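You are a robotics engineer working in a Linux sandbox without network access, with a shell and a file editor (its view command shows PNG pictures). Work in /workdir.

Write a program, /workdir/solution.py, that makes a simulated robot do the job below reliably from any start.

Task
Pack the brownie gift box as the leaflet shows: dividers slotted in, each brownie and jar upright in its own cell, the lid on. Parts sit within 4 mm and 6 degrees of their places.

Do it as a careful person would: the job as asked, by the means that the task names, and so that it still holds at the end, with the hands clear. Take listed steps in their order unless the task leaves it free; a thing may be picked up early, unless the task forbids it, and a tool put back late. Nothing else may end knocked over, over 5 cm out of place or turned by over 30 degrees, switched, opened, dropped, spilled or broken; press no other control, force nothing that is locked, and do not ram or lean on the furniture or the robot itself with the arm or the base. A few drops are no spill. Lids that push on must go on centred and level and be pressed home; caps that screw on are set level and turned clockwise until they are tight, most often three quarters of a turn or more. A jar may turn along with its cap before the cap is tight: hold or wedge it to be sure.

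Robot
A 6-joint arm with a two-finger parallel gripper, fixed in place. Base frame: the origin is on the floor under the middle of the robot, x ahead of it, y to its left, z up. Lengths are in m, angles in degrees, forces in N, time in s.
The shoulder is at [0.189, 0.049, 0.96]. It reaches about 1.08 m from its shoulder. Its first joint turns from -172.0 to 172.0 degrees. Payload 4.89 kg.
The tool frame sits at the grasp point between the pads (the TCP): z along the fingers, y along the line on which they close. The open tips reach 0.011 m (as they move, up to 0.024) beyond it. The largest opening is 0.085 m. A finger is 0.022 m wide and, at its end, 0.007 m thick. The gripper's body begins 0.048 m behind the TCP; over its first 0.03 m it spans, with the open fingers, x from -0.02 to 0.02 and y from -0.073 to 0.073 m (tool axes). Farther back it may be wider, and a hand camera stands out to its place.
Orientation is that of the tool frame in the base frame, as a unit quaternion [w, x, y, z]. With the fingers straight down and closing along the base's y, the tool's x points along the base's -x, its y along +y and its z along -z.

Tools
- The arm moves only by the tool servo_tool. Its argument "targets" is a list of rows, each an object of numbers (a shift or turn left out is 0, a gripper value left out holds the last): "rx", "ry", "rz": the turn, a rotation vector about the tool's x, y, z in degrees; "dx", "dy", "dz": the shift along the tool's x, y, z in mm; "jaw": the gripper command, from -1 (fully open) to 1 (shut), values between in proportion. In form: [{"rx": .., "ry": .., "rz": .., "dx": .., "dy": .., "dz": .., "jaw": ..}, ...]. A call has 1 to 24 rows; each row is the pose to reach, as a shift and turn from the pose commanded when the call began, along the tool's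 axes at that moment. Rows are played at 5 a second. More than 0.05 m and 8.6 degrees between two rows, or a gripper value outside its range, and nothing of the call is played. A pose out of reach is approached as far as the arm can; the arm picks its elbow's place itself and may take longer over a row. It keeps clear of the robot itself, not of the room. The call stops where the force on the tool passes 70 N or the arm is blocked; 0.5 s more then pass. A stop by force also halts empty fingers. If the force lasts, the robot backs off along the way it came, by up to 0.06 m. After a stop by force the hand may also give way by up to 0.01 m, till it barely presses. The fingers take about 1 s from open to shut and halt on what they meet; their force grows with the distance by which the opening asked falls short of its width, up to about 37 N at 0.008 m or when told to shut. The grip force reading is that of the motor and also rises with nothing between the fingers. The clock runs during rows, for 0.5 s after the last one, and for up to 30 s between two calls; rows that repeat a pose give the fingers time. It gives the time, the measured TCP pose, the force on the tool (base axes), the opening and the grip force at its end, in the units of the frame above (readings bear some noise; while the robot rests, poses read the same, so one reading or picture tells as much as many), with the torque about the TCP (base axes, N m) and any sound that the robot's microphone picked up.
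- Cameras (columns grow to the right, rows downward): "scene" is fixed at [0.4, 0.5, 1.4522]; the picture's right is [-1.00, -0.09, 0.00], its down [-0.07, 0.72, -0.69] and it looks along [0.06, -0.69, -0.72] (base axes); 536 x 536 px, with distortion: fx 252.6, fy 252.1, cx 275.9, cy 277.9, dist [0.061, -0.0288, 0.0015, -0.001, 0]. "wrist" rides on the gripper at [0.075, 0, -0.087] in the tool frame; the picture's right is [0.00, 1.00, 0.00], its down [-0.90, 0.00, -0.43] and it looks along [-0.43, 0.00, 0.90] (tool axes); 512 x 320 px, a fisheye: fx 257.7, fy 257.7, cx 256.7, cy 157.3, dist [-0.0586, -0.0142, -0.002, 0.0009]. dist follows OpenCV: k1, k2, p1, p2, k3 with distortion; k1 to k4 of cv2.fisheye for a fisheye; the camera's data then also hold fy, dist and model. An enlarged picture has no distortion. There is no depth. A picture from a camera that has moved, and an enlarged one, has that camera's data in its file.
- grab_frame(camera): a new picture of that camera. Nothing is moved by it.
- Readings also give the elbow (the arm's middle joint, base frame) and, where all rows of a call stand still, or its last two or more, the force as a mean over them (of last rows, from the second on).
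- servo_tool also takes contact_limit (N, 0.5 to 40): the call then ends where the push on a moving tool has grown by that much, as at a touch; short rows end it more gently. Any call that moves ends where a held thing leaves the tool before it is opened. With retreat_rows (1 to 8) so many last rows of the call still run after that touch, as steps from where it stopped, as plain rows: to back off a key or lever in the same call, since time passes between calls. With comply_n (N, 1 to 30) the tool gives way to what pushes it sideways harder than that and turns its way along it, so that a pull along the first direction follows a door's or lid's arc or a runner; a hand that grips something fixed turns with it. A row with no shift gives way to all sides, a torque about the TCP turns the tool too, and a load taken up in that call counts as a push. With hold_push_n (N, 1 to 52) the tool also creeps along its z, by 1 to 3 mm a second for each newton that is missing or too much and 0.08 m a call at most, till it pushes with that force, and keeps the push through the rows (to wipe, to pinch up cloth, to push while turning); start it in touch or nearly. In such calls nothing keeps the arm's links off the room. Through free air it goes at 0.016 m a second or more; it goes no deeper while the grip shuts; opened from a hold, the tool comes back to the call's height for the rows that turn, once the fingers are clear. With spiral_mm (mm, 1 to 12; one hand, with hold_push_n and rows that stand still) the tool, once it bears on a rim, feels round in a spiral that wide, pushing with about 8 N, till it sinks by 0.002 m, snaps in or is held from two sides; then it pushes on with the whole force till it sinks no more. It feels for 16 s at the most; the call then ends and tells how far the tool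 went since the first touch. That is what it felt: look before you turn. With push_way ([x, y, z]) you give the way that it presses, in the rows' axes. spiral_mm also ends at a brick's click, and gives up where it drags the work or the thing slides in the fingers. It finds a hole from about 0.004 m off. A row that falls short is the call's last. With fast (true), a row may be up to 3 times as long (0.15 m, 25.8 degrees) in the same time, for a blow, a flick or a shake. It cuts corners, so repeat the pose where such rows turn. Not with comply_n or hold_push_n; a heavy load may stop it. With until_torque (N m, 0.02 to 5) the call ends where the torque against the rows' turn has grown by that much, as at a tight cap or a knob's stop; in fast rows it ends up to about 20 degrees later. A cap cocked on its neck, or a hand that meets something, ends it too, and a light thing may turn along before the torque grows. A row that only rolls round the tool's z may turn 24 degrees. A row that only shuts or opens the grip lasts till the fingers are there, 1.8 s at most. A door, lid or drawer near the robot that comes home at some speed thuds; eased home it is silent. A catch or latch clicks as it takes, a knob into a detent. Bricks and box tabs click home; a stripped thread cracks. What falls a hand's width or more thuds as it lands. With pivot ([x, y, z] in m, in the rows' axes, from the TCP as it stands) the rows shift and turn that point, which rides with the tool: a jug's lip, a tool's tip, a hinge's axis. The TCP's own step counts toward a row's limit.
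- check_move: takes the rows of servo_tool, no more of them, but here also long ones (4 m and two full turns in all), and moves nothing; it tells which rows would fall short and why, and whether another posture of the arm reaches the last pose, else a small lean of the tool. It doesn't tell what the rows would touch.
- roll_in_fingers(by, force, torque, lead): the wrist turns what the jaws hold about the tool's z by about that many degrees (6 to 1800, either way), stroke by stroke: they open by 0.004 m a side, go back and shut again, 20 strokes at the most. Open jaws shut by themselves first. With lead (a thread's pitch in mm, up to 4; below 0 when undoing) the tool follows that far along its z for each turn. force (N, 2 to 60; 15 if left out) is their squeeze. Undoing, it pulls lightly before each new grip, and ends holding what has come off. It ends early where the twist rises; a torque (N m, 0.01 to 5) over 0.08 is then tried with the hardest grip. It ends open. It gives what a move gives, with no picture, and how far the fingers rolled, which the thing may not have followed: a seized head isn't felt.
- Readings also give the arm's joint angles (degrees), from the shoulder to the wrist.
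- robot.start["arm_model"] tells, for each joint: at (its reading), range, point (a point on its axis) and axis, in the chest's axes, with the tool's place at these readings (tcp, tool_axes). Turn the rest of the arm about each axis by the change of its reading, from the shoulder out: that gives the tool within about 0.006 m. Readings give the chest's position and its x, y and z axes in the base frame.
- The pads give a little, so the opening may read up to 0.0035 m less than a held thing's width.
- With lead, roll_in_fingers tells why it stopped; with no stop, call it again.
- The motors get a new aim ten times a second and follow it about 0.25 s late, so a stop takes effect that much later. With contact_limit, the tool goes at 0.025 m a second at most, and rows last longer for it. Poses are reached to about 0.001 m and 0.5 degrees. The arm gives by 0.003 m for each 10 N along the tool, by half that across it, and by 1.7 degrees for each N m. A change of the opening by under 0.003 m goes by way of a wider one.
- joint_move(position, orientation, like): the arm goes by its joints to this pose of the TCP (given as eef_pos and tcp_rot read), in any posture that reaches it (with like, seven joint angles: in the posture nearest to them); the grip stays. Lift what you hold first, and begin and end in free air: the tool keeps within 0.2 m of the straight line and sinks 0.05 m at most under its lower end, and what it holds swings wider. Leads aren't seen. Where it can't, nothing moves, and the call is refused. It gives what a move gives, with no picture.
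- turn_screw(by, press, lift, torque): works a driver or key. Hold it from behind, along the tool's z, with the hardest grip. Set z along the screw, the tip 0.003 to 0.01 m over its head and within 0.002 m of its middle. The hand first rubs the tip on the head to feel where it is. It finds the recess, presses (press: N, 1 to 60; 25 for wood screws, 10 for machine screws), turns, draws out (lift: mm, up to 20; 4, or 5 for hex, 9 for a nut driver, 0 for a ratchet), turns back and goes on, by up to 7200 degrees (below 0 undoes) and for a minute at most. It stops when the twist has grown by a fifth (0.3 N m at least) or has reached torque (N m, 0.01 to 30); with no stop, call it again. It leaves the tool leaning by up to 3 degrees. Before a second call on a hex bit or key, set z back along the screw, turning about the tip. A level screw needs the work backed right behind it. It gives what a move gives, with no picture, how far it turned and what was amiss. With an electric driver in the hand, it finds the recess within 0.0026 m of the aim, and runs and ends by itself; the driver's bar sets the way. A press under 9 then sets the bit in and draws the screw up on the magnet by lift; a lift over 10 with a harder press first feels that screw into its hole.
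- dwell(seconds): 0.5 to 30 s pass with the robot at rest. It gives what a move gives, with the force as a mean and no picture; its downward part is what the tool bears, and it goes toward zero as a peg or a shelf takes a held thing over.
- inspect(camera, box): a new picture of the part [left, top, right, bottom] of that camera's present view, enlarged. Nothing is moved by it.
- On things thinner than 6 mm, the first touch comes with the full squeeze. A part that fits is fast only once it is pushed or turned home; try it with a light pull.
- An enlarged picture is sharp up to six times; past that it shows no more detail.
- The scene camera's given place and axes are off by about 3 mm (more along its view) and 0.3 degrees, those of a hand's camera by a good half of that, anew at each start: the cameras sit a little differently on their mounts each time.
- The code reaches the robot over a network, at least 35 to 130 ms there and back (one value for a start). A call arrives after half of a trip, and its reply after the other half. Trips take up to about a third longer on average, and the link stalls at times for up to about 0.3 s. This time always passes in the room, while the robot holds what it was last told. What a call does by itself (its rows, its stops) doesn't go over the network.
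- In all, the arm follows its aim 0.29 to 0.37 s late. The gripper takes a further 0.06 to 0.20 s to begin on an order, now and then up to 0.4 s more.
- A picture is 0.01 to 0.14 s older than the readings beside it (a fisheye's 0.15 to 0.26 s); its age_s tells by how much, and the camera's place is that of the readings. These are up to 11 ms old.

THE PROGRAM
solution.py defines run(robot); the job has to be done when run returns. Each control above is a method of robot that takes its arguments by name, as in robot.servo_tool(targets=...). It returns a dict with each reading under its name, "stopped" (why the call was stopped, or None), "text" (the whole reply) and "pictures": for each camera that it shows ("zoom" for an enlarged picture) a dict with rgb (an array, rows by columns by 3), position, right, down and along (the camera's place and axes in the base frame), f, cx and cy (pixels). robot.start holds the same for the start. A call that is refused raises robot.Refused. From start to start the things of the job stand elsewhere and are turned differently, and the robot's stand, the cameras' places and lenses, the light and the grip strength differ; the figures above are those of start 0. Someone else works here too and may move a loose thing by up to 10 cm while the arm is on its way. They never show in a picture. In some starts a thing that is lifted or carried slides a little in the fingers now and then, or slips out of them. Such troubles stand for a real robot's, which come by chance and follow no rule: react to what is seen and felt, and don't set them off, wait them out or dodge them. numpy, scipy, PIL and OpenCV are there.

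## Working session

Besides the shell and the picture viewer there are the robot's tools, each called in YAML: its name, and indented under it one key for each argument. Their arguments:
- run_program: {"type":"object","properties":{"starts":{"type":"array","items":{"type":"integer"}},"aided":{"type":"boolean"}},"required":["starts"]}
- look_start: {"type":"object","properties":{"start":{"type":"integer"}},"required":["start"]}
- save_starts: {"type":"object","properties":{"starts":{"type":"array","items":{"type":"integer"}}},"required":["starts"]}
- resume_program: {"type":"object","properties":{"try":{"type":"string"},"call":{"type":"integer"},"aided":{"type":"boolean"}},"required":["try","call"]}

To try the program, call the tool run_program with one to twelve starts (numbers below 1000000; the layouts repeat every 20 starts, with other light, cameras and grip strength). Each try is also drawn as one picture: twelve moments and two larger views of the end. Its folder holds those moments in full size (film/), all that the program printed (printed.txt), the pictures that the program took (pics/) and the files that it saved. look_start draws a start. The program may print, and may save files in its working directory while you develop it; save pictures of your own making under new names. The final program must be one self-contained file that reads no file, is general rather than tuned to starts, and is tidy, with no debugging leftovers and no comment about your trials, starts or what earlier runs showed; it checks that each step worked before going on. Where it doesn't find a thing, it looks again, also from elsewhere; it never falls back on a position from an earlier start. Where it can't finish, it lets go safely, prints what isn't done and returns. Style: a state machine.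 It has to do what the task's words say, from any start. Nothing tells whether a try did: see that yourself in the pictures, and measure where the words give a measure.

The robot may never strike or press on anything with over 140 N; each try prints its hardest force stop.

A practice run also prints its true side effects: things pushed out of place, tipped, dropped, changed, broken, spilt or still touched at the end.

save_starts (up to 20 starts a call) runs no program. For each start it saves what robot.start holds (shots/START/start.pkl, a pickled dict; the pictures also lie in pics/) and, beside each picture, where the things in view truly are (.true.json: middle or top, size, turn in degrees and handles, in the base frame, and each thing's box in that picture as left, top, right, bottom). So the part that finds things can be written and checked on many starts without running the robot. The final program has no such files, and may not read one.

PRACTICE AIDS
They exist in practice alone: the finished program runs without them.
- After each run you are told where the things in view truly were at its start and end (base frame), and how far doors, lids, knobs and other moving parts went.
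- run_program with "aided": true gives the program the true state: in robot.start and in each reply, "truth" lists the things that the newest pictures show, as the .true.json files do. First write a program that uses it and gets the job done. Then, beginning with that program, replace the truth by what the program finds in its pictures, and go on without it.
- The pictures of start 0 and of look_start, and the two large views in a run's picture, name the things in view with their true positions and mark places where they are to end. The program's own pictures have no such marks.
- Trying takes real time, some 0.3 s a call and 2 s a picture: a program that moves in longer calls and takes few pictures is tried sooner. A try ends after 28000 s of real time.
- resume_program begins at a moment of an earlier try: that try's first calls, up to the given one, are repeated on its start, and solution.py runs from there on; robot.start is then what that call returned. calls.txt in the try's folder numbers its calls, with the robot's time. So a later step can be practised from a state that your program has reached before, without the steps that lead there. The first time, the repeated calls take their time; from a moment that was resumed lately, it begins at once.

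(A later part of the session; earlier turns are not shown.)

```bash
cd /workdir; ls; wc -l src/*.py; cat build.sh; cat src/05_dbg.py src/10_geom.py src/20_arm.py
```

```text
build.sh
dev.py
lib0.py
main_div.py
main_survey.py
main_sw.py
mont.py
pics
runs
shots
solution.py
src
src_old1
start0
t1.py
t_box.py
t_cal.py
t_col.py
t_core.py
t_f.py
t_fit.py
t_g.py
t_lid.py
t_m.py
t_pl.py
t_s.py
t_shape.py
t_z.py
truth.py
v
   28 src/05_dbg.py
  109 src/10_geom.py
   99 src/20_arm.py
  163 src/30_view.py
  175 src/40_fit.py
  105 src/50_motion.py
   98 src/55_room.py
  209 src/60_parts.py
  165 src/65_find.py
  144 src/70_bench.py
  321 src/80_job.py
 1616 total
#!/bin/bash
# build.sh [main]: development build
cd /workdir; cat src/10_geom.py src/05_dbg.py $(ls src/[2-9]*.py) $1 > solution.py; cp solution.py t_core.py
class DBG:
    import pickle as _p
    n=0; ncall=0; tag=''; quiet=False
    @staticmethod
    def call(arm,batch,options):
        r=arm.reply; e=inv(batch[-1])@arm.tool
        sol=arm.kinematics.solve(arm.tool)
        dj=np.abs(sol[0]-r['joint angles']).max() if sol else -1
        DBG.log(f"    t{r['time']} n{len(batch)} {np.round(arm.tool[:3,3]*1000,1)} err{np.round((arm.tool[:3,3]-batch[-1][:3,3])*1000,1)} F{r.get('mean force',r['contact_force'])} T{r['ft_torque']} w{r['grip_width']*1000:.1f} g{r['finger_force']}",options or '',f'DJ{dj:.1f} {r["joint angles"]} {np.round(sol[0],1) if sol else 0}' if dj>2 or dj<0 else '',r['stopped'] or '',{k:v for k,v in r.items() if k not in DBG.known} or '')
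    known=('mean force','stopped','text','time','eef_pos','tcp_rot','contact_force','ft_torque','grip_width','finger_force','joint angles','elbow',"joints allow a turn about the tool's z of",'chest position','chest axes','truth','pictures')
    @staticmethod
    def view(arm,view,picture):
        DBG.n+=1
        d={k:v for k,v in picture.items() if k!='rgb'}
        with open('views.pkl','ab') as f: DBG._p.dump(dict(n=DBG.n,pic=d,correction=arm.correction,opening=arm.opening,tag=DBG.tag,time=arm.reply['time'],key=int(view.rgb.astype(int).sum()),truth=arm.reply.get('truth')),f)
        view.n=DBG.n
        DBG.log(f"    view {DBG.n} {DBG.tag}")
    @staticmethod
    def save(name,obj):
        with open(name+'.pkl','wb') as f: DBG._p.dump(obj,f)
    @staticmethod
    def log(*a):
        with open('log.txt','a') as f: print(*a,file=f)
    @staticmethod
    def P(T): return f'{np.round(T[:3,3]*1000,1)} {np.round(rotvec(T),1)}'
    @staticmethod
    def say(*a,**k): DBG.log(*a); print(*a,**k)
np.set_printoptions(suppress=True)
import collections
import copy
import functools
import itertools

import cv2
import numpy as np
from scipy.ndimage import map_coordinates
from scipy.spatial.transform import Rotation

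MM = 0.001
UP = np.array([0.0, 0, 1])
SIDES = [(side * np.eye(3)[axis], np.eye(3)[1 - axis]) for axis in (0, 1) for side in (1, -1)]


# ---------------------------------------------------------------- geometry
# A pose is a 4 x 4 matrix. Lengths are in metres and angles in degrees.

def pose(rot=np.eye(3), at=(0, 0, 0)):
    out = np.eye(4)
    out[:3, :3], out[:3, 3] = rot, at
    return out


def shift(x=0.0, y=0.0, z=0.0):
    return pose(at=(x, y, z))


def turn(x=0.0, y=0.0, z=0.0):
    return pose(Rotation.from_rotvec([x, y, z], degrees=True).as_matrix())


def inv(frame):
    return pose(frame[:3, :3].T, -frame[:3, :3].T @ frame[:3, 3])


def apply(frame, points):
    return np.asarray(points, float) @ frame[:3, :3].T + frame[:3, 3]


def rotvec(frame):
    return Rotation.from_matrix(frame[:3, :3]).as_rotvec(degrees=True)


def unit(vectors):
    return vectors / (np.linalg.norm(vectors, axis=-1, keepdims=True) + 1e-12)


def wrap(angle, period=360.0):
    return (angle + period / 2) % period - period / 2


def heading(frame):
    return np.degrees(np.arctan2(frame[1, 0], frame[0, 0]))


def lean(frame):
    """Angle between a frame's z axis and the vertical."""
    return np.degrees(np.arccos(np.clip(frame[2, 2], -1, 1)))


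def apart(a, b):
    return np.linalg.norm(a[:3, 3] - b[:3, 3])


def corners(half):
    return np.array(list(itertools.product((-1, 1), repeat=3))) * half


def swing_twist(frame):
    """Splits a frame's rotation into a lean (rotation vector) after a turn about z."""
    axis = np.cross([0, 0, 1], frame[:3, 2])
    swing = unit(axis) * lean(frame)
    return swing, heading(turn(*-swing) @ frame)


class Block:
    """An oriented box, used for obstacles and for things that hide others."""

    def __init__(self, frame, half):
        self.frame, self.half = frame, np.asarray(half, float)

    @classmethod
    def between(cls, low, high, frame=np.eye(4)):
        low, high = np.asarray(low, float), np.asarray(high, float)
        return cls(frame @ shift(*(low + high) / 2), np.abs(high - low) / 2)

    def moved(self, frame):
        return Block(frame @ self.frame, self.half)

    def distance(self, points):
        over = np.abs(apply(inv(self.frame), points)) - self.half
        return np.linalg.norm(np.maximum(over, 0), axis=-1) + np.minimum(over.max(-1), 0)

    def hides(self, eye, points, margin=0.0):
        back = inv(self.frame)
        origin = apply(back, eye)
        way = apply(back, points) - origin
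        way = np.where(np.abs(way) < 1e-9, 1e-9, way)
        a, b = (-self.half - margin - origin) / way, (self.half + margin - origin) / way
        near, far = np.minimum(a, b).max(-1), np.maximum(a, b).min(-1)
        return (near < far) & (near < 1) & (far > 0)

    def skin(self, step):
        """Points spread over the surface."""
        axes = [np.linspace(-h, h, max(2, int(np.ceil(2 * h / step)) + 1)) for h in self.half]
        grid = np.stack(np.meshgrid(*axes), -1).reshape(-1, 3)
        return apply(self.frame, grid[(np.abs(grid) > self.half - 1e-9).any(1)])


# ---------------------------------------------------------------- hand and arm

FULL_OPENING = 85 * MM
FINGERS_DOWN = turn(y=180)
CAMERA_MOUNT = pose(Rotation.from_euler("ZXZ", [-90, 25.5, 180], degrees=True).as_matrix(),
                    (0.075, 0, -0.087))


def tip_reach(opening):
    """How far the finger tips stand beyond the TCP; they swing on a parallel linkage."""
    link = 57.5 * MM
    return np.sqrt(link ** 2 - (opening / 2 - 5.7 * MM) ** 2) - 33 * MM


def hand_blocks(opening):
    """The gripper at this opening as boxes in the tool frame; the two pads come first."""
    w, tip = opening / 2 / MM, tip_reach(opening) / MM
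    finger = [((-11, w, tip - 38), (11, w + 7.5, tip)),
              ((-8, w + 7, tip - 38), (8, w + 14, tip - 17)),
              ((-14, w + 1, tip - 58), (14, w + 22, tip - 34)),
              ((-14, w + 12, -62), (14, w + 33, tip - 43)),
              ((-20, 6, -92), (20, w + 16, tip - 40)),
              ((-14, 24, -96), (14, 69, -58))]
    parts = [(np.multiply(low, (1, side, 1)), np.multiply(high, (1, side, 1)))
             for low, high in finger for side in (1, -1)]
    parts.append(((-32, -43, -142), (32, 43, -64)))
    return [Block.between(np.multiply(low, MM), np.multiply(high, MM)) for low, high in parts]


@functools.cache
def hand_skin(opening):
    """Points on everything that rides on the flange, in the tool frame."""
    extras = [Block.between((-0.017, -0.017, -0.036), (0.017, 0.017, 0), CAMERA_MOUNT),
              Block.between((0.03, -0.008, -0.135), (0.085, 0.008, -0.105)),
              Block.between((-0.062, -0.024, -0.155), (-0.03, 0.024, -0.078))]
    blocks = hand_blocks(opening)
    return np.vstack([b.skin(0.008) for b in blocks[:2]] + [b.skin(0.018) for b in blocks[2:] + extras])


class Kinematics:
    """Closed-form model of the arm in its elbow-up, wrist-down posture."""

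    def __init__(self, start):
        model = start["arm_model"]
        point, axis = np.array(model["point"]), np.array(model["axis"])
        self.foot = np.array(start["chest position"]) + point[0]
        across = axis[1]

        def span(a, b):
            return np.linalg.norm(np.cross(point[b] - point[a], across))

        self.upper, self.fore = span(1, 3), span(3, 4)
        self.sideways = (point[5] - point[0]) @ across
        self.outward = abs((point[6] - point[5]) @ axis[5])
        self.to_tcp = (np.array(model["tcp"]) - point[5]) @ axis[6]
        self.range = np.array(model["range"])

    def solve(self, tool):
        """Returns the joint angles and the arm as spheres, or None out of reach."""
        along = tool[:3, 2]
        wrist = tool[:3, 3] - along * self.to_tcp - self.foot
        radius = np.hypot(*wrist[:2])
        if radius < self.sideways + 0.03:
            return None
        pan = np.arctan2(wrist[1], wrist[0]) - np.arcsin(self.sideways / radius)
        out = np.array([np.cos(pan), np.sin(pan), 0])
        across = np.cross(UP, out)
        neck = unit(np.cross(along, across))
        knuckle = wrist - neck * self.outward
        r, h = knuckle @ out, knuckle[2]
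        reach = np.hypot(r, h)
        bend = (reach ** 2 - self.upper ** 2 - self.fore ** 2) / (2 * self.upper * self.fore)
        if abs(bend) > 1:
            return None
        bend = np.arccos(bend)
        lift = np.arctan2(r, h) - np.arctan2(self.fore * np.sin(bend),
                                             self.upper + self.fore * np.cos(bend))
        elbow = self.upper * (out * np.sin(lift) + UP * np.cos(lift))
        pitch = lift + bend - np.arctan2(-neck[2], neck @ out)
        swing = np.arccos(along @ across)
        roll = np.arctan2(-tool[:3, 1] @ -neck, -tool[:3, 0] @ neck)
        angles = np.degrees([pan, lift, 0, bend, pitch, swing, roll])
        inner = knuckle - across * self.sideways
        links = [(across * 0.138, elbow + across * 0.138, 0.062),
                 (elbow + across * 0.15, elbow, 0.068),
                 (elbow, inner, 0.048),
                 (inner - across * 0.016, knuckle, 0.05),
                 (knuckle - neck * 0.018, wrist, 0.05),
                 (wrist - along * 0.018, wrist + along * 0.09, 0.048)]
        steps = np.linspace(0, 1, 7)[:, None]
        centres = np.vstack([a + steps * (b - a) for a, b, _ in links]) + self.foot
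        return angles, centres, np.repeat([radius for _, _, radius in links], len(steps))

    def slack(self, angles):
        """Degrees left to the nearest joint limit."""
        room = np.minimum(angles - self.range[:, 0], self.range[:, 1] - angles)
        return room[self.range[:, 1] > self.range[:, 0]].min()
```

```bash
cd /workdir; cat src/30_view.py src/40_fit.py src/50_motion.py
```

```text
# ---------------------------------------------------------------- pictures

def logs(colours):
    return np.log(np.maximum(colours, 0) + 8)


class View:
    """One picture with its camera model."""

    def __init__(self, picture, correction=np.eye(4), opening=None):
        self.rgb = np.asarray(picture["rgb"])
        self.colour = self.rgb.astype(np.float32)
        axes = np.array([picture["right"], picture["down"], picture["along"]], float).T
        self.given = pose(Rotation.from_matrix(axes).as_matrix(), picture["position"])
        self.camera = self.given @ correction
        self.tool = self.given @ inv(CAMERA_MOUNT)
        self.focal = np.array([picture["f"], picture.get("fy", picture["f"])], float)
        self.centre = np.array([picture["cx"], picture["cy"]], float)
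        self.lens, self.dist = picture.get("model"), picture.get("dist")
        self.size = np.array(self.rgb.shape[1::-1])
        self.hand = [] if opening is None else [b.moved(self.tool) for b in hand_blocks(opening)]

    @property
    def eye(self):
        return self.camera[:3, 3]

    def corrected(self, correction):
        other = copy.copy(self)
        other.camera = self.given @ correction
        return other

    def project(self, points):
        return self.project_local(apply(inv(self.camera), points))

    def project_local(self, local):
        flat = local[..., :2] / np.maximum(local[..., 2:], 1e-4)
        r2 = (flat ** 2).sum(-1, keepdims=True)
        if self.lens == "fisheye":
            r = np.sqrt(r2) + 1e-9
            angle = np.arctan(r)
            bent = angle * np.polyval([*self.dist[::-1], 1], angle ** 2)
            flat = np.where(angle < 1.08, flat / r * bent, 9.0)
        elif self.lens:
            k1, k2, p1, p2, k3 = self.dist
            x, y = flat[..., :1], flat[..., 1:]
            skew = np.concatenate([2 * p1 * x * y + p2 * (r2 + 2 * x * x),
                                   2 * p2 * x * y + p1 * (r2 + 2 * y * y)], -1)
            flat = np.where(r2 < 2.5, flat * np.polyval([k3, k2, k1, 1], r2) + skew, 9.0)
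        return flat * self.focal + self.centre

    def inside(self, pixels, border=2):
        return ((pixels > border) & (pixels < self.size - 1 - border)).all(-1)

    def sees(self, points, blocks=(), margin=1 * MM):
        seen = self.inside(self.project(points))
        for block in self.hand:
            seen &= ~block.hides(self.eye, points, margin)
        for block in blocks:
            seen &= ~block.hides(self.eye, points)
        return seen

    def sample(self, pixels):
        """Colours at these pixels."""
        grid = np.clip(pixels, -9, 9999).astype(np.float32).reshape(-1, pixels.shape[-2], 2)
        found = cv2.remap(self.colour, grid, None, cv2.INTER_CUBIC, borderMode=cv2.BORDER_REPLICATE)
        return found.reshape(*pixels.shape[:-1], 3)

    def free_mask(self):
        """The pixels that the hand does not cover."""
        mask = np.ones(self.rgb.shape[:2], np.uint8)
        for block in self.hand:
            local = apply(inv(self.camera), Block(block.frame, block.half + MM).skin(0.01))
            local = local[local[:, 2] > 0.5 * np.linalg.norm(local, axis=1)]
            if len(local) > 2:
                hull = cv2.convexHull(self.project_local(local).astype(np.int32))
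                cv2.fillConvexPoly(mask, hull, 0)
        return mask

    def flatten(self, chart, blocks=()):
        """Log colours on a chart's plane, and where they are valid."""
        pixels = self.project(chart.points)
        grid = np.clip(pixels, -9, 9999).astype(np.float32)
        valid = cv2.remap(self.free_mask(), grid, None, cv2.INTER_NEAREST) > 0
        valid &= self.inside(pixels)
        for block in blocks:
            valid[valid] = ~block.hides(self.eye, chart.points[valid])
        return logs(self.sample(pixels)), valid


class Chart:
    """A grid on the z = 0 plane of a frame; rows run along x and columns along y."""

    def __init__(self, frame, x_span, y_span, step):
        self.frame, self.step, self.origin = frame, step, np.array([x_span[0], y_span[0]])
        x, y = np.meshgrid(np.arange(*x_span, step), np.arange(*y_span, step), indexing="ij")
        self.local = np.stack([x, y, 0 * x], -1)
        self.points = apply(frame, self.local)

    def seen_in(self, view):
        """The part of this chart that a view shows, or None."""
        sparse = self.local[::8, ::8]
        shown = sparse[view.inside(view.project(apply(self.frame, sparse)))]
        if len(shown) < 9:
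            return None
        low = np.maximum(shown.min(0) - 8 * self.step, self.local[0, 0])
        high = np.minimum(shown.max(0) + 8 * self.step, self.local[-1, -1])
        return Chart(self.frame, (low[0], high[0]), (low[1], high[1]), self.step)

    def place(self, row, column, yaw=0.0):
        return self.frame @ shift(*(self.origin + self.step * np.array([row, column]))) @ turn(z=yaw)


def line_kernel(lines, yaw, step):
    """A filter that averages along weighted segments (a, b, weight), turned by yaw."""
    radius = int(max(np.hypot(*end) for a, b, _ in lines for end in (a, b)) / step) + 2
    kernel = np.zeros((2 * radius + 1, 2 * radius + 1), np.float32)
    for a, b, weight in lines:
        spots = np.linspace(a, b, 200) @ turn(z=yaw)[:2, :2].T / step + radius
        base = np.floor(spots).astype(int)
        for offset in itertools.product((0, 1), repeat=2):
            share = np.prod(1 - np.abs(spots - base - offset), axis=1)
            np.add.at(kernel, tuple((base + offset).T), share * weight / len(spots))
    return kernel


def ridge_map(image, valid, yaw, width, cap):
    """How much brighter each pixel is than both its neighbours, `width` pixels off along yaw."""
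    dx, dy = width * np.cos(np.radians(yaw)), width * np.sin(np.radians(yaw))
    total = np.zeros_like(image)
    masked = np.where(valid, image, np.nan).astype(np.float32)
    for sign in (1, -1):
        move = np.float32([[1, 0, sign * dy], [0, 1, sign * dx]])
        other = cv2.warpAffine(masked, move, image.shape[::-1], borderValue=np.nan)
        total += np.nan_to_num(np.clip((masked - other) / cap, -1, 1))
    return total / 2


def rectangle_scores(image, valid, chart, half, width, cap, yaws):
    """Match of a bright rectangular band (centre line at `half`) for each yaw and place."""
    a, b = half
    scores = []
    for yaw in yaws:
        total = 0
        for normal, lines in ((0, [((s * a, -b), (s * a, b), 0.25) for s in (1, -1)]),
                              (90, [((-a, s * b), (a, s * b), 0.25) for s in (1, -1)])):
            ridge = ridge_map(image, valid, yaw + normal, width / chart.step, cap)
            total = total + cv2.filter2D(ridge, -1, line_kernel(lines, yaw, chart.step),
                                         borderType=cv2.BORDER_CONSTANT)
        scores.append(total)
    return np.array(scores)


def peaks(scores, chart, yaws, spacing, count):
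    """The best places in a stack of score maps, as (score, pose)."""
    best, found = scores.max(0), []
    for _ in range(count):
        row, column = np.unravel_index(best.argmax(), best.shape)
        found.append((float(best[row, column]),
                      chart.place(row, column, yaws[scores[:, row, column].argmax()])))
        cv2.circle(best, (int(column), int(row)), int(spacing / chart.step), -9.0, -1)
    return found


# ---------------------------------------------------------------- fitting edges

class Outline:
    """Sample points on the edges of a model, in the model's frame."""

    def __init__(self):
        self.points, self.along, self.out, self.faces, self.backs = (np.zeros((0, 3)) for _ in range(5))
        self.sign, self.radius, self.tag = np.zeros(0), np.zeros(0), np.zeros(0, "U12")

    def line(self, a, b, count, out, sign=0, tag="", face=(0, 0, 0), back=(0, 0, 0), radius=0.0):
        """Adds an edge. With sign 1 the picture darkens toward `out`, with -1 it brightens.
        It counts only while `face` is turned to the camera and `back` away from it.
        A rounded edge is seen `radius` outside of the line from a to b."""
        a, b = np.asarray(a, float), np.asarray(b, float)
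        self.points = np.vstack([self.points, a + (np.arange(count)[:, None] + 0.5) / count * (b - a)])
        for name, value in dict(along=unit(b - a), out=out, faces=face, backs=back).items():
            setattr(self, name, np.vstack([getattr(self, name), np.tile(value, (count, 1))]))
        for name, value in dict(sign=sign, radius=radius, tag=tag).items():
            setattr(self, name, np.append(getattr(self, name), [value] * count))
        return self

    def rectangle(self, half, z, count, sign=0, tag=""):
        for out, along in SIDES:
            middle, end = out * (*half, 0) + (0, 0, z), along * (np.array([*half, 0]) - 1.5 * MM)
            self.line(middle - end, middle + end, count, out, sign, tag)
        return self

    def silhouette(self, a, b, count, normals, radius, tag):
        """Adds the edge between two faces, for the views in which it bounds the solid."""
        for face, back in (normals, normals[::-1]):
            self.line(a, b, count, face + back, tag == "seam" and back[2] < 0, tag, face, back, radius)

    def slab(self, half, top, foot, radius, tags):
        """Adds a box with rounded edges; `tags` name its upper, upright and lower edges."""
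        core = np.array([*half, 0]) - radius * np.array([1, 1, 0])
        high, low = (top - radius) * UP, (foot + radius) * UP
        for out, along in SIDES:
            middle, end = out * core, along * (core - MM)
            for tag, level, normal in ((tags[0], high, UP), (tags[2], low, -UP)):
                if tag:
                    self.silhouette(middle + level - end, middle + level + end, 8, (out, normal), radius, tag)
            if tags[1]:
                side = np.cross(UP, out)
                corner = (out + side) * core
                self.silhouette(corner + high, corner + low, 4, (out, side), radius, tags[1])
        return self

    def ring(self, reach, z, tag, normal=None, radius=0.0, sign=0):
        """Adds a circle about z: a border drawn on a round side, or its edge with an end face."""
        for angle in range(0, 360, 15):
            out, along = turn(z=angle)[:3, :2].T
            if normal is None:
                spot = out * reach + UP * z
                self.line(spot - along * MM, spot + along * MM, 1, UP, sign, tag, out)
            else:
                spot = out * (reach - radius) + UP * z - normal * radius
                self.silhouette(spot - along * MM, spot + along * MM, 1, (out, normal), radius, tag)
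        return self

    def turned_to(self, eye):
        """Which points count from this place of the camera."""
        ray = unit(eye - self.points)
        return (((self.faces * ray).sum(1) > 0.08) | ~self.faces.any(1)) & ((self.backs * ray).sum(1) <= 0.08)


class Matches:
    """Where the edges of an outline at a given pose are found in one view."""

    def __init__(self, view, outline, frame, reach, blocks):
        points = apply(frame, outline.points)
        rot = frame[:3, :3].T
        index = np.flatnonzero(outline.turned_to(apply(inv(frame), view.eye)))
        index = index[view.sees(points[index] + (outline.radius[:, None] * unit(outline.out))[index] @ rot, blocks)]
        self.view, self.outline, self.seen = view, outline, index
        points = points[index]
        pixels = view.project(points)
        tangent = unit(view.project(points + MM * outline.along[index] @ rot) - pixels)
        normal = tangent[:, ::-1] * [1, -1]
        outward = ((view.project(points + MM * outline.out[index] @ rot) - pixels) * normal).sum(1)
        normal *= np.where(outward < 0, -1, 1)[:, None]
        scale = view.focal[0] / apply(inv(view.camera), points)[:, 2]
        bulge = outline.radius[index] * scale
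        contrast = offset = np.zeros(len(index))
        if len(index):
            contrast, offset = self.search(pixels + bulge[:, None] * normal, tangent, normal,
                                           np.maximum(reach * scale, 2.0), outline.sign[index])
        found = contrast > 0
        self.index, self.points, self.contrast = index[found], outline.points[index[found]], contrast[found]
        self.normal, self.scale = normal[found], scale[found]
        self.pixels = (pixels + offset[:, None] * normal)[found]

    def search(self, pixels, tangent, normal, reach, sign):
        """The strongest near edge across each point: its contrast (0 for none) and its offset."""
        step = max(0.5, reach.mean() / 10)
        steps = step * np.arange(-np.ceil(reach.max() / step) - 3, np.ceil(reach.max() / step) + 4)
        lines = pixels[:, None] + steps[:, None] * normal[:, None]
        profile = sum(self.view.sample(lines + k * tangent[:, None]) for k in (-1.5, 0, 1.5)) / 3
        before, after = profile[:, :-4] + profile[:, 1:-3], profile[:, 3:-1] + profile[:, 4:]
        steps = steps[2:-2]
        strength = np.sqrt(((before - after) ** 2).mean(-1)) * (sign[:, None] * (before - after).mean(-1) >= 0)
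        contrast = strength / ((before + after).mean(-1) / 2 + 40)
        crest = (strength[:, 1:-1] >= strength[:, :-2]) & (strength[:, 1:-1] > strength[:, 2:])
        nearness = np.abs(steps[1:-1]) / reach[:, None]
        merit = np.sqrt(contrast[:, 1:-1]) * crest * (nearness <= 1) * (1 - 0.5 * nearness ** 2)
        rows, best = np.arange(len(pixels)), merit.argmax(1) + 1
        left, mid, right = (strength[rows, best + k] for k in (-1, 0, 1))
        fine = 0.5 * (left - right) / np.minimum(left - 2 * mid + right, -1e-6)
        return contrast[rows, best] * (merit.max(1) > 0) * (mid > 8), steps[best] + step * np.clip(fine, -1, 1)

    def misses(self, frame, correction=None):
        """Signed distances, in metres, from the model's edges to the found ones."""
        camera = self.view.camera if correction is None else self.view.given @ correction
        pixels = self.view.project_local(apply(inv(camera) @ frame, self.points))
        return ((self.pixels - pixels) * self.normal).sum(1) / self.scale


def nudge(change):
    return shift(*change[:3] * MM) @ turn(*change[3:6])


class Fit:
    """The pose at which an outline best matches some views.

    `spread` is how far the pose may be from `start`: x, y, z in mm and turns in degrees.
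    `reaches` are the search widths of the successive rounds, in mm. With `calibrate`, the
    hand camera's place on its mount is solved for as well.
    """

    def __init__(self, views, outline, start, spread, reaches, blocks=(), calibrate=False):
        spread = np.array([*spread, *([2, 2, 2, 0.3, 0.3, 0.3] if calibrate else [])], float)
        state = np.zeros(len(spread))

        def misses(trial):
            correction = nudge(trial[6:] * spread[6:]) if calibrate else None
            frame = start @ nudge(trial[:6] * spread[:6])
            return np.concatenate([m.misses(frame, correction) for m in self.matches]) / MM

        self.pose = start
        for reach in reaches:
            self.matches = [Matches(view, outline, self.pose, reach * MM, blocks) for view in views]
            for _ in range(4):
                miss = misses(state)
                slope = np.array([misses(state + 1e-3 * e) - miss for e in np.eye(len(state))]).T * 1e3
                width = 0.3 * reach
                weight = 1 / (1 + (miss / width) ** 2) ** 2 / width ** 2
                normal = slope.T * weight @ slope + np.eye(len(state))
                state -= np.linalg.solve(normal, slope.T * weight @ miss + state)
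            self.pose = start @ nudge(state[:6] * spread[:6])
            if calibrate:
                self.correction = nudge(state[6:] * spread[6:])
                views = [view.corrected(self.correction) for view in views]

    def tally(self, *tags):
        """Of the visible edge points (with these tags): how many lie on a clear edge, and their number."""
        hits = seen = 0
        for match in self.matches:
            wanted = np.isin(match.outline.tag, tags) | (not tags)
            near = np.abs(match.misses(self.pose)) < np.maximum(0.4 * MM, 0.9 / match.scale)
            hits += np.tanh(match.contrast[near & wanted[match.index]] / 0.1).sum()
            seen += wanted[match.seen].sum()
        return hits, seen

    def support(self, *tags):
        hits, seen = self.tally(*tags)
        return float(hits / max(seen, 4))

    def evidence(self):
        hits, seen = self.tally()
        return hits - 0.3 * seen


def best_fit(views, outline, starts, *settings, **options):
    return max((Fit(views, outline, start, *settings, **options) for start in starts), key=Fit.evidence)


# ---------------------------------------------------------------- motion

class Arm:
    """Moves the tool to poses in the base frame and takes the hand camera's pictures."""

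    def __init__(self, robot):
        self.robot, self.reply = robot, robot.start
        self.kinematics = Kinematics(robot.start)
        self.correction = np.eye(4)
        self.lens = View(robot.start["pictures"]["wrist"], opening=robot.start["grip_width"])
        self.offsets = [self.lens.tool[:3, 3] - robot.start["eef_pos"]]
        self.aim, self.landings = self.tool, 1
        self.jaw = self.opening

    @property
    def tool(self):
        """The measured pose, in the same terms as the hand camera's pose."""
        w, x, y, z = self.reply["tcp_rot"]
        return pose(Rotation.from_quat([x, y, z, w]).as_matrix(),
                    self.reply["eef_pos"] + np.mean(self.offsets, 0))

    @property
    def opening(self):
        return self.reply["grip_width"]

    @property
    def force(self):
        return np.array(self.reply["contact_force"])

    def line(self, start, goal, step=45 * MM):
        """Poses from start to goal that turn the way the wrist's roll joint allows."""
        (swing_a, yaw_a), (swing_b, yaw_b) = (swing_twist(t @ FINGERS_DOWN) for t in (start, goal))
        change = wrap(yaw_b - yaw_a)
        a, b = self.kinematics.solve(start), self.kinematics.solve(goal)
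        if a is not None and b is not None:
            by_joints = (b[0][0] - b[0][6]) - (a[0][0] - a[0][6])
            change += 360 * np.round((by_joints - change) / 360)
        angle = np.hypot(change, np.linalg.norm(swing_b - swing_a))
        rows = max(apart(start, goal) / step, angle / 7.5)
        shares = np.linspace(0, 1, max(int(np.ceil(rows)), 1) + 1)[1:]
        if rows > 1:
            shares = np.concatenate([[0.3 * shares[0]], shares[:-1], [1 - 0.3 * shares[0], 1]])
        return [shift(*start[:3, 3] + s * (goal[:3, 3] - start[:3, 3]))
                @ turn(*swing_a + s * (swing_b - swing_a)) @ turn(z=yaw_a + s * change) @ FINGERS_DOWN
                for s in shares]

    def follow(self, poses, opening=None, **options):
        """Plays the poses as rows; tells whether it got to the end without a stop."""
        if opening is not None:
            self.jaw = opening
        jaw = float(np.clip(1 - 2 * self.jaw / FULL_OPENING, -1, 1))
        for first in range(0, len(poses), 24):
            batch, back = poses[first:first + 24], inv(self.aim)
            rows = [dict(zip(("dx", "dy", "dz", "rx", "ry", "rz", "jaw"),
                             map(float, [*step[:3, 3] / MM, *rotvec(step), jaw])))
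                    for step in (back @ target for target in batch)]
            self.reply = self.robot.servo_tool(targets=rows, **options)
            DBG.call(self, batch, options)  # DBG
            if self.reply["stopped"] or any(key.startswith("out of reach") for key in self.reply):
                self.aim, self.landings = self.tool, 1
                return False
            self.note_landing(batch[-1], at_rest=len(batch) > 1 and np.allclose(batch[-1], batch[-2]))
            if "hold_push_n" in options:
                self.aim, self.landings = self.tool, 1
        return True

    def note_landing(self, target, at_rest):
        """Each landing scatters a little; their mean tells where the arm really aims."""
        travel = apart(self.aim, target)
        self.aim = target.copy()
        if travel > 0.1:
            self.landings = min(self.landings, 1)
        if at_rest and travel > 0.5 * MM and np.linalg.norm(self.force) < 2.5:
            self.landings += 1
            self.aim[:3, 3] += (self.tool[:3, 3] - target[:3, 3]) / self.landings

    def move(self, *goals, step=45 * MM, rest=2, **options):
        poses = [self.aim]
        for goal in goals:
            poses += self.line(poses[-1], goal, step)
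        return self.follow(poses[1:] + [poses[-1]] * rest, **options)

    def grip(self, opening):
        return self.follow([self.aim] * 3, opening=opening)

    def look(self, points=None):
        """A hand camera picture: the whole view, or enlarged to hold these points."""
        if points is None:
            picture = self.robot.grab_frame(camera="wrist")["pictures"]["wrist"]
        else:
            local = apply(inv(self.tool @ CAMERA_MOUNT @ self.correction), points)
            flat = np.clip(local[:, :2] / np.maximum(local[:, 2:], 0.01), [-1.1, -0.7], [1.1, 0.7])
            low, high = flat.min(0) - 0.02, flat.max(0) + 0.02
            middle, half = (low + high) / 2, max((high - low).max() / 2, 0.11)
            rim = middle + half * np.array([[-1, -1], [-1, 1], [1, -1], [1, 1]])
            pixels = self.lens.project_local(np.column_stack([rim, np.ones(4)]))
            box = [pixels[:2, 0].max(), pixels[::2, 1].max(), pixels[2:, 0].min(), pixels[1::2, 1].min()]
            box = np.clip(box, 0, np.tile(self.lens.size, 2))
            picture = self.robot.inspect(camera="wrist", box=box.tolist())["pictures"]["zoom"]
        view = View(picture, self.correction, self.opening)
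        DBG.view(self, view, picture)  # DBG
        self.offsets.append(view.tool[:3, 3] - self.reply["eef_pos"])
        return view
```

```bash
cd /workdir; cat src/55_room.py src/60_parts.py
```

```text
HOVER = 70 * MM


def sighting(target, distance, yaw, slant, bearing):
    """The tool pose from which the camera sees `target` at `slant` from the vertical, along the
    heading `yaw`, and at `bearing` from the fingers' direction."""
    ray = np.array([-np.sin(np.radians(bearing)), 0, np.cos(np.radians(bearing))])
    return (shift(*target) @ turn(z=yaw) @ FINGERS_DOWN @ turn(y=bearing - slant)
            @ shift(*-(CAMERA_MOUNT[:3, 3] + distance * ray)))


class Room:
    """What the hand and the arm must keep clear of: fixtures, as blocks by name, and loose parts."""

    AMPLE = 30 * MM

    def __init__(self, arm):
        self.arm, self.fixtures, self.parts = arm, {}, []
        self.hub = arm.tool[:3, 3]

    def blocks(self, skip=()):
        things = [*self.fixtures.items(), *((part, part.blocks) for part in self.parts)]
        return [block for thing, own in things if thing not in skip for block in own]

    def clearance(self, tool, skin, skip=()):
        """The smallest gap at this pose, up to AMPLE; -1 if the arm cannot take the pose."""
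        solved = self.arm.kinematics.solve(tool)
        if solved is None or self.arm.kinematics.slack(solved[0]) < 8:
            return -1.0
        _, centres, radii = solved
        points = apply(tool, skin)
        middle = points.mean(0)
        radius = np.linalg.norm(points - middle, axis=1).max()
        gap = self.AMPLE
        for block in self.blocks(skip):
            gap = min(gap, (block.distance(centres) - radii).min())
            if block.distance(middle) - radius < gap:
                gap = min(gap, block.distance(points).min())
        return gap

    def path_clearance(self, waypoints, skin, skip, enough):
        gap = self.AMPLE
        for a, b in zip(waypoints, waypoints[1:]):
            for tool in self.arm.line(a, b, 25 * MM):
                gap = min(gap, self.clearance(tool, skin, skip))
                if gap < enough:
                    return gap
        return gap

    def route(self, start, goal, skin, skip=()):
        """Waypoints from start to goal, the plainest that keep clear, or None."""
        def raised(tool, height):
            return shift(z=max(self.hub[2] + height - tool[2, 3], 0)) @ tool

        def at_hub(tool, height):
            yaw = swing_twist(tool @ FINGERS_DOWN)[1]
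            return shift(*self.hub + (0, 0, height)) @ turn(z=yaw) @ FINGERS_DOWN

        routes = [[]]
        for height in (0, 0.1):
            up, down = raised(start, height), raised(goal, height)
            routes += [[up], [down], [up, down], [at_hub(goal, height)], [at_hub(start, height)],
                       [at_hub(start, height), at_hub(goal, height)],
                       [up, at_hub(start, height), at_hub(goal, height), down]]
        ends = min(self.clearance(tool, skin, skip) for tool in (start, goal))
        for wanted in (20 * MM, 10 * MM, 3 * MM):
            wanted = min(wanted, max(ends - 2 * MM, -8 * MM))
            for via in routes:
                if self.path_clearance([start, *via, goal], skin, skip, wanted) >= wanted:
                    return [*via, goal]
        return None

    def roomiest(self, tools, skin, enough=20 * MM):
        """The first of these poses that has room to spare, or else the one with the most."""
        gaps = []
        for tool in tools:
            gaps.append(self.clearance(tool, skin))
            if gaps[-1] >= enough:
                break
        return tools[np.argmax(gaps)]

    def plan_grasp(self, part):
        """The most upright hold on a part that leaves room, as (cost, hold); None if there is none."""
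        now = swing_twist(self.arm.aim @ FINGERS_DOWN)[1] - heading(part.pose)
        best_gap, best = 0, None
        for cost, hold in sorted((hold.cost + abs(wrap(hold.yaw - now)) / 200, hold) for hold in part.holds()):
            tool, skin = part.pose @ hold.tool(), hand_skin(hold.opening)
            gap = self.clearance(tool, skin, [part])
            if gap > best_gap and all(block.distance(apply(tool, skin)).min() > MM for block in part.blocks):
                gap = min(gap, self.clearance(shift(z=HOVER) @ tool, skin, [part]))
                if gap > best_gap:
                    best_gap, best = gap + 0.2 * MM, (cost, hold)
            if best and best_gap > 6 * MM - cost * 0.3 * MM:
                break
        DBG.log('      plan', part.kind, round(best_gap * 1000, 1), best and tuple(round(float(v), 3) for v in best[1]))  # DBG
        return best


# ---------------------------------------------------------------- the box and the fixtures
# The box frame lies in the middle of the rim: x across the box, away from the robot, y along it.

TABLE_HEIGHT = 0.74
RIM_HEIGHT, BOX_DEPTH = 46 * MM, 38 * MM
BOX_HALF, BOX_INNER = np.array([82.5, 107.5]) * MM, np.array([73.5, 98.5]) * MM
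PITCH, SLOT_WIDTH, SLOT_DEPTH = 50 * MM, 4 * MM, 5.5 * MM
LEAFLET_WIDTH, LEAFLET_HEIGHT, LEAFLET_LEAN = 0.42, 0.30, 30
RACK_HALF, RACK_HEIGHT, RACK_TOP = np.array([55, 84]) * MM, 18 * MM, 40 * MM
RACK_PLACES = [("long", 72 * MM), ("long", 36 * MM), ("short", 0), ("short", -36 * MM), ("short", -72 * MM)]


@functools.cache
def box_outline(slots):
    outline = Outline()
    for axis, side in itertools.product((0, 1), (1, -1)):
        out, along = np.eye(3)[axis] * side, np.eye(3)[1 - axis]
        outer, inner, length = BOX_HALF[axis], BOX_INNER[axis], BOX_HALF[1 - axis] - 6 * MM
        outline.line(out * outer - along * length, out * outer + along * length, 24, out, 1, "rim")
        cells = 4 - axis
        for middle in (np.arange(cells) - (cells - 1) / 2) * PITCH:
            outline.line(out * inner + along * (middle - 18 * MM), out * inner + along * (middle + 18 * MM),
                         5, -out, 1, "rim", face=-out)
        for middle in (np.arange(cells - 1) - (cells - 2) / 2) * PITCH * slots:
            for wall in (1, -1) * slots:
                at = along * (middle + wall * SLOT_WIDTH / 2)
                outline.line(at + out * (inner + MM), at + out * (inner + SLOT_DEPTH - MM), 3,
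                             -along * wall, 1, "slot")
    return outline


def box_walls(box):
    inner, outer = np.array([*BOX_INNER, 0]), np.array([*BOX_HALF, 0])
    return [Block.between(out * inner - along * outer - UP * BOX_DEPTH, (out + along) * outer, box)
            for out, along in SIDES]


def leaflet_outline():
    outline, half = Outline(), LEAFLET_WIDTH / 2
    slope = turn(y=LEAFLET_LEAN)[:3, 2]
    outline.line((0, -half, 0), (0, half, 0), 30, (-1, 0, 0))
    for side in (1, -1):
        foot = np.array([0, side * half, 0])
        outline.line(foot, foot + slope * LEAFLET_HEIGHT / 2, 20, (0, side, 0))
    return outline


# ---------------------------------------------------------------- the loose parts

PAD_HALF_WIDTH = 11 * MM


class Hold(collections.namedtuple("Hold", "cost yaw tilt twist roll opening width bite offset")):
    """A way to pinch a part. The fingers close along the part's y axis turned by `yaw`, lean by
    `tilt` about that line, and reach `bite` below the top, `offset` from its middle.
    `twist` and `roll` are slight misalignments that the closing fingers take out."""

    def tool(self, shut=False):
        """The tool in the part's frame, before or after the fingers have shut."""
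        along = PAD_HALF_WIDTH * np.sin(np.radians(self.tilt))
        askew = np.eye(4) if shut else turn(z=self.twist) @ turn(x=self.roll)
        return (turn(z=self.yaw) @ askew @ shift(along - self.offset, 0, abs(along) - self.bite)
                @ FINGERS_DOWN @ turn(y=-self.tilt) @ shift(z=-tip_reach(self.width)))


class Part:
    """A loose thing of the job. Its frame lies in the middle of its top face."""

    turns = (0, 180)

    def __init__(self, kind, place):
        self.kind, self.pose = kind, place
        self.blocks = [Block.between((*-self.half, -self.height), (*self.half, 0), place)]

    def at(self, place):
        return type(self)(self.kind, place)

    def bounds(self, margin=0.0):
        return apply(self.blocks[0].frame, corners(self.blocks[0].half + (margin, margin, 0)))

    def top(self):
        return apply(self.pose, Block.between((*-self.half, 0), (*self.half, 0)).skin(self.half.max() / 2))

    def squeeze(self, hold):
        """The opening to ask for."""
        return 0.0

    def slid(self, view, sags, swings):
        """The poses that the part may have slid to between the fingers."""
        closing = view.tool[:3, 1] @ self.pose[:3, :3]
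        return [shift(z=-sag * MM) @ self.pose @ turn(*closing * swing) for sag in sags for swing in swings]

    def fit_seated(self, view, blocks):
        starts = [self.pose @ shift(x * MM, y * MM) for x in (0, 2, -2) for y in (0, 2, -2)]
        return best_fit([view], self.outline, starts, (2, 2, 0.01, 0.01, 0.01, 3), (2, 1.2, 0.8), blocks)


class Divider(Part):
    height, press = 35 * MM, 12

    def __init__(self, kind, place):
        self.half = np.array([103 if kind == "long" else 78, 1.5]) * MM
        self.outline = self.shape(*self.half)
        super().__init__(kind, place)

    @staticmethod
    @functools.cache
    def shape(length, skin):
        outline = Outline()
        for side in (1, -1):
            for start in np.arange(-2, 2) * PITCH:
                a, b = np.clip([start + 6 * MM, start + PITCH - 6 * MM], 2 * MM - length, length - 2 * MM)
                outline.line((a, side * skin, 0), (b, side * skin, 0), 8, (0, side, 0), tag="top")
            outline.line((side * length, -skin / 2, 0), (side * length, skin / 2, 0), 4, (side, 0, 0), tag="end")
        return outline

    def holds(self):
        offset = PITCH / 2 if self.kind == "long" else 0
        return [Hold(0, yaw, 0, 0, 0, 16 * MM, 3 * MM, 18 * MM, offset) for yaw in self.turns]

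    def fit_standing(self, views, blocks):
        starts = [self.pose @ shift(x * MM, y * MM) for x in (0, 6, -6) for y in (0, 3, -3, 6, -6)]
        return best_fit(views, self.outline, starts, (4, 4, 0.3, 0.01, 0.01, 2), (4, 2.5, 1.2, 0.8), blocks)

    def fit_held(self, view):
        starts = [self.pose @ shift(x * MM) for x in (0, 4, -4)]
        return best_fit([view], self.outline, starts, (3, 2, 0.01, 0.01, 0.01, 1), (2.5, 1.2, 0.6, 0.4))


class Sweet(Part):
    """A brownie or a jar."""

    turns, press = (0, 90, 180, 270), 0

    def __init__(self, kind, place):
        self.round = kind == "jar"
        self.width, self.height = (39 * MM, 34 * MM) if self.round else (41 * MM, 30 * MM)
        self.half, self.outline = np.full(2, self.width / 2), self.shape(self.round)
        super().__init__(kind, place)

    @staticmethod
    @functools.cache
    def shape(round_):
        if round_:
            outline = Outline().ring(19 * MM, 0, "top", UP, 0.8 * MM).ring(19 * MM, -8.7 * MM, "seam", -UP)
            outline.ring(19.65 * MM, -15.8 * MM, "side", sign=1).ring(19.65 * MM, -27 * MM, "side", sign=-1)
            return outline.ring(19.65 * MM, -34 * MM, "side", -UP, 4 * MM)
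        half = (20.1 * MM, 20.1 * MM)
        outline = Outline().slab(half, -1.1 * MM, -5.2 * MM, 1.5 * MM, ("top", "", "seam"))
        return outline.slab(half, -5.2 * MM, -30 * MM, 1.5 * MM, ("", "side", "side"))

    def holds(self):
        yaws, twists = (range(0, 360, 15), (0,)) if self.round else (self.turns, (0, 12, -12, 24, -24))
        return [Hold(abs(tilt) / 10 + abs(twist) / 5 + abs(roll) / 3 + 1.5 * (margin < 14), yaw, tilt, twist, roll,
                     self.width + round(margin + 0.6 * abs(twist) + 0.3 * abs(roll)) * MM, self.width, 12 * MM, 0)
                for yaw, tilt, twist, roll, margin in itertools.product(
                    yaws, range(-50, 51, 10), twists, (0, 8, -8, 16, -16), (14, 9))]

    def squeeze(self, hold):
        return hold.width - 4 * MM

    def fit_standing(self, views, blocks):
        middle = shift(z=-self.height / 2)
        upright = shift(*self.pose[:3, 3]) @ turn(z=heading(self.pose))
        starts = [self.pose] + [upright @ shift(z=z * MM) for z in (0, 4, -4)]
        starts += [upright @ middle @ turn(*8 * out) @ inv(middle) for out, _ in SIDES]
        return best_fit(views, self.outline, starts, (6, 6, 6, 8, 8, 5), (6, 4, 2.5, 1.2), blocks)

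    def fit_held(self, view):
        starts = self.slid(view, (0, 4, 8), (0, 10, -10, 20, -20))
        return best_fit([view], self.outline, starts, (6, 6, 6, 8, 8, 5), (6, 4, 2.5, 1.2, 0.8))


class Lid(Part):
    half, height, border, press = np.array([85.5, 110.5]) * MM, 18 * MM, 19 * MM, 20
    bow = np.array([28, 8.5, 22]) * MM
    outline = (Outline().slab(half, 0, -height, 0, ("top", "", "side"))
               .rectangle(half - border, 0, 16, 1, "top"))

    def __init__(self, kind, place):
        super().__init__(kind, place)
        self.blocks.append(Block.between(self.bow * (-1, -1, 0), self.bow, place))

    def holds(self):
        return [Hold(abs(tilt) / 10 + 3 * (yaw % 180 > 0), yaw, tilt, 0, 0, width + 16 * MM, width, -4 * MM, 0)
                for yaw, width in zip((0, 90, 180, 270), 2 * self.bow[[1, 0, 1, 0]]) for tilt in range(-50, 51, 5)]

    def fit_standing(self, views, blocks):
        return Fit(views, self.outline, self.pose, (8, 8, 3, 2, 2, 4), (9, 5, 2.5, 1.2), blocks)

    def fit_held(self, view):
        starts = self.slid(view, (0, 6), (0, 6, -6, 12, -12))
        return best_fit([view], self.outline, starts, (6, 6, 6, 6, 6, 3), (6, 4, 2.5, 1.2, 0.8))


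def packing_order():
    """The leaflet's steps: each part with its place in the box frame."""
    level = shift(z=Divider.height - BOX_DEPTH)
    steps = [Divider("long", level @ shift(x * PITCH) @ turn(z=90)) for x in (-0.5, 0.5)]
    steps += [Divider("short", level @ shift(y=y * PITCH)) for y in (0, -1, 1)]
    cells = dict(jar=[(0, 0.5)], toffee=[(1, 0.5), (0, 1.5)], pistachio=[(1, -0.5)],
                 raspberry=[(1, 1.5)], blondie=[(1, -1.5)])
    for kind, places in cells.items():
        for place, side in itertools.product(places, (1, -1)):
            sweet = Sweet(kind, shift(*side * PITCH * np.array(place), -BOX_DEPTH))
            steps.append(sweet.at(sweet.pose @ shift(z=sweet.height)))
    return steps + [Lid("lid", shift(z=2 * MM))]
```

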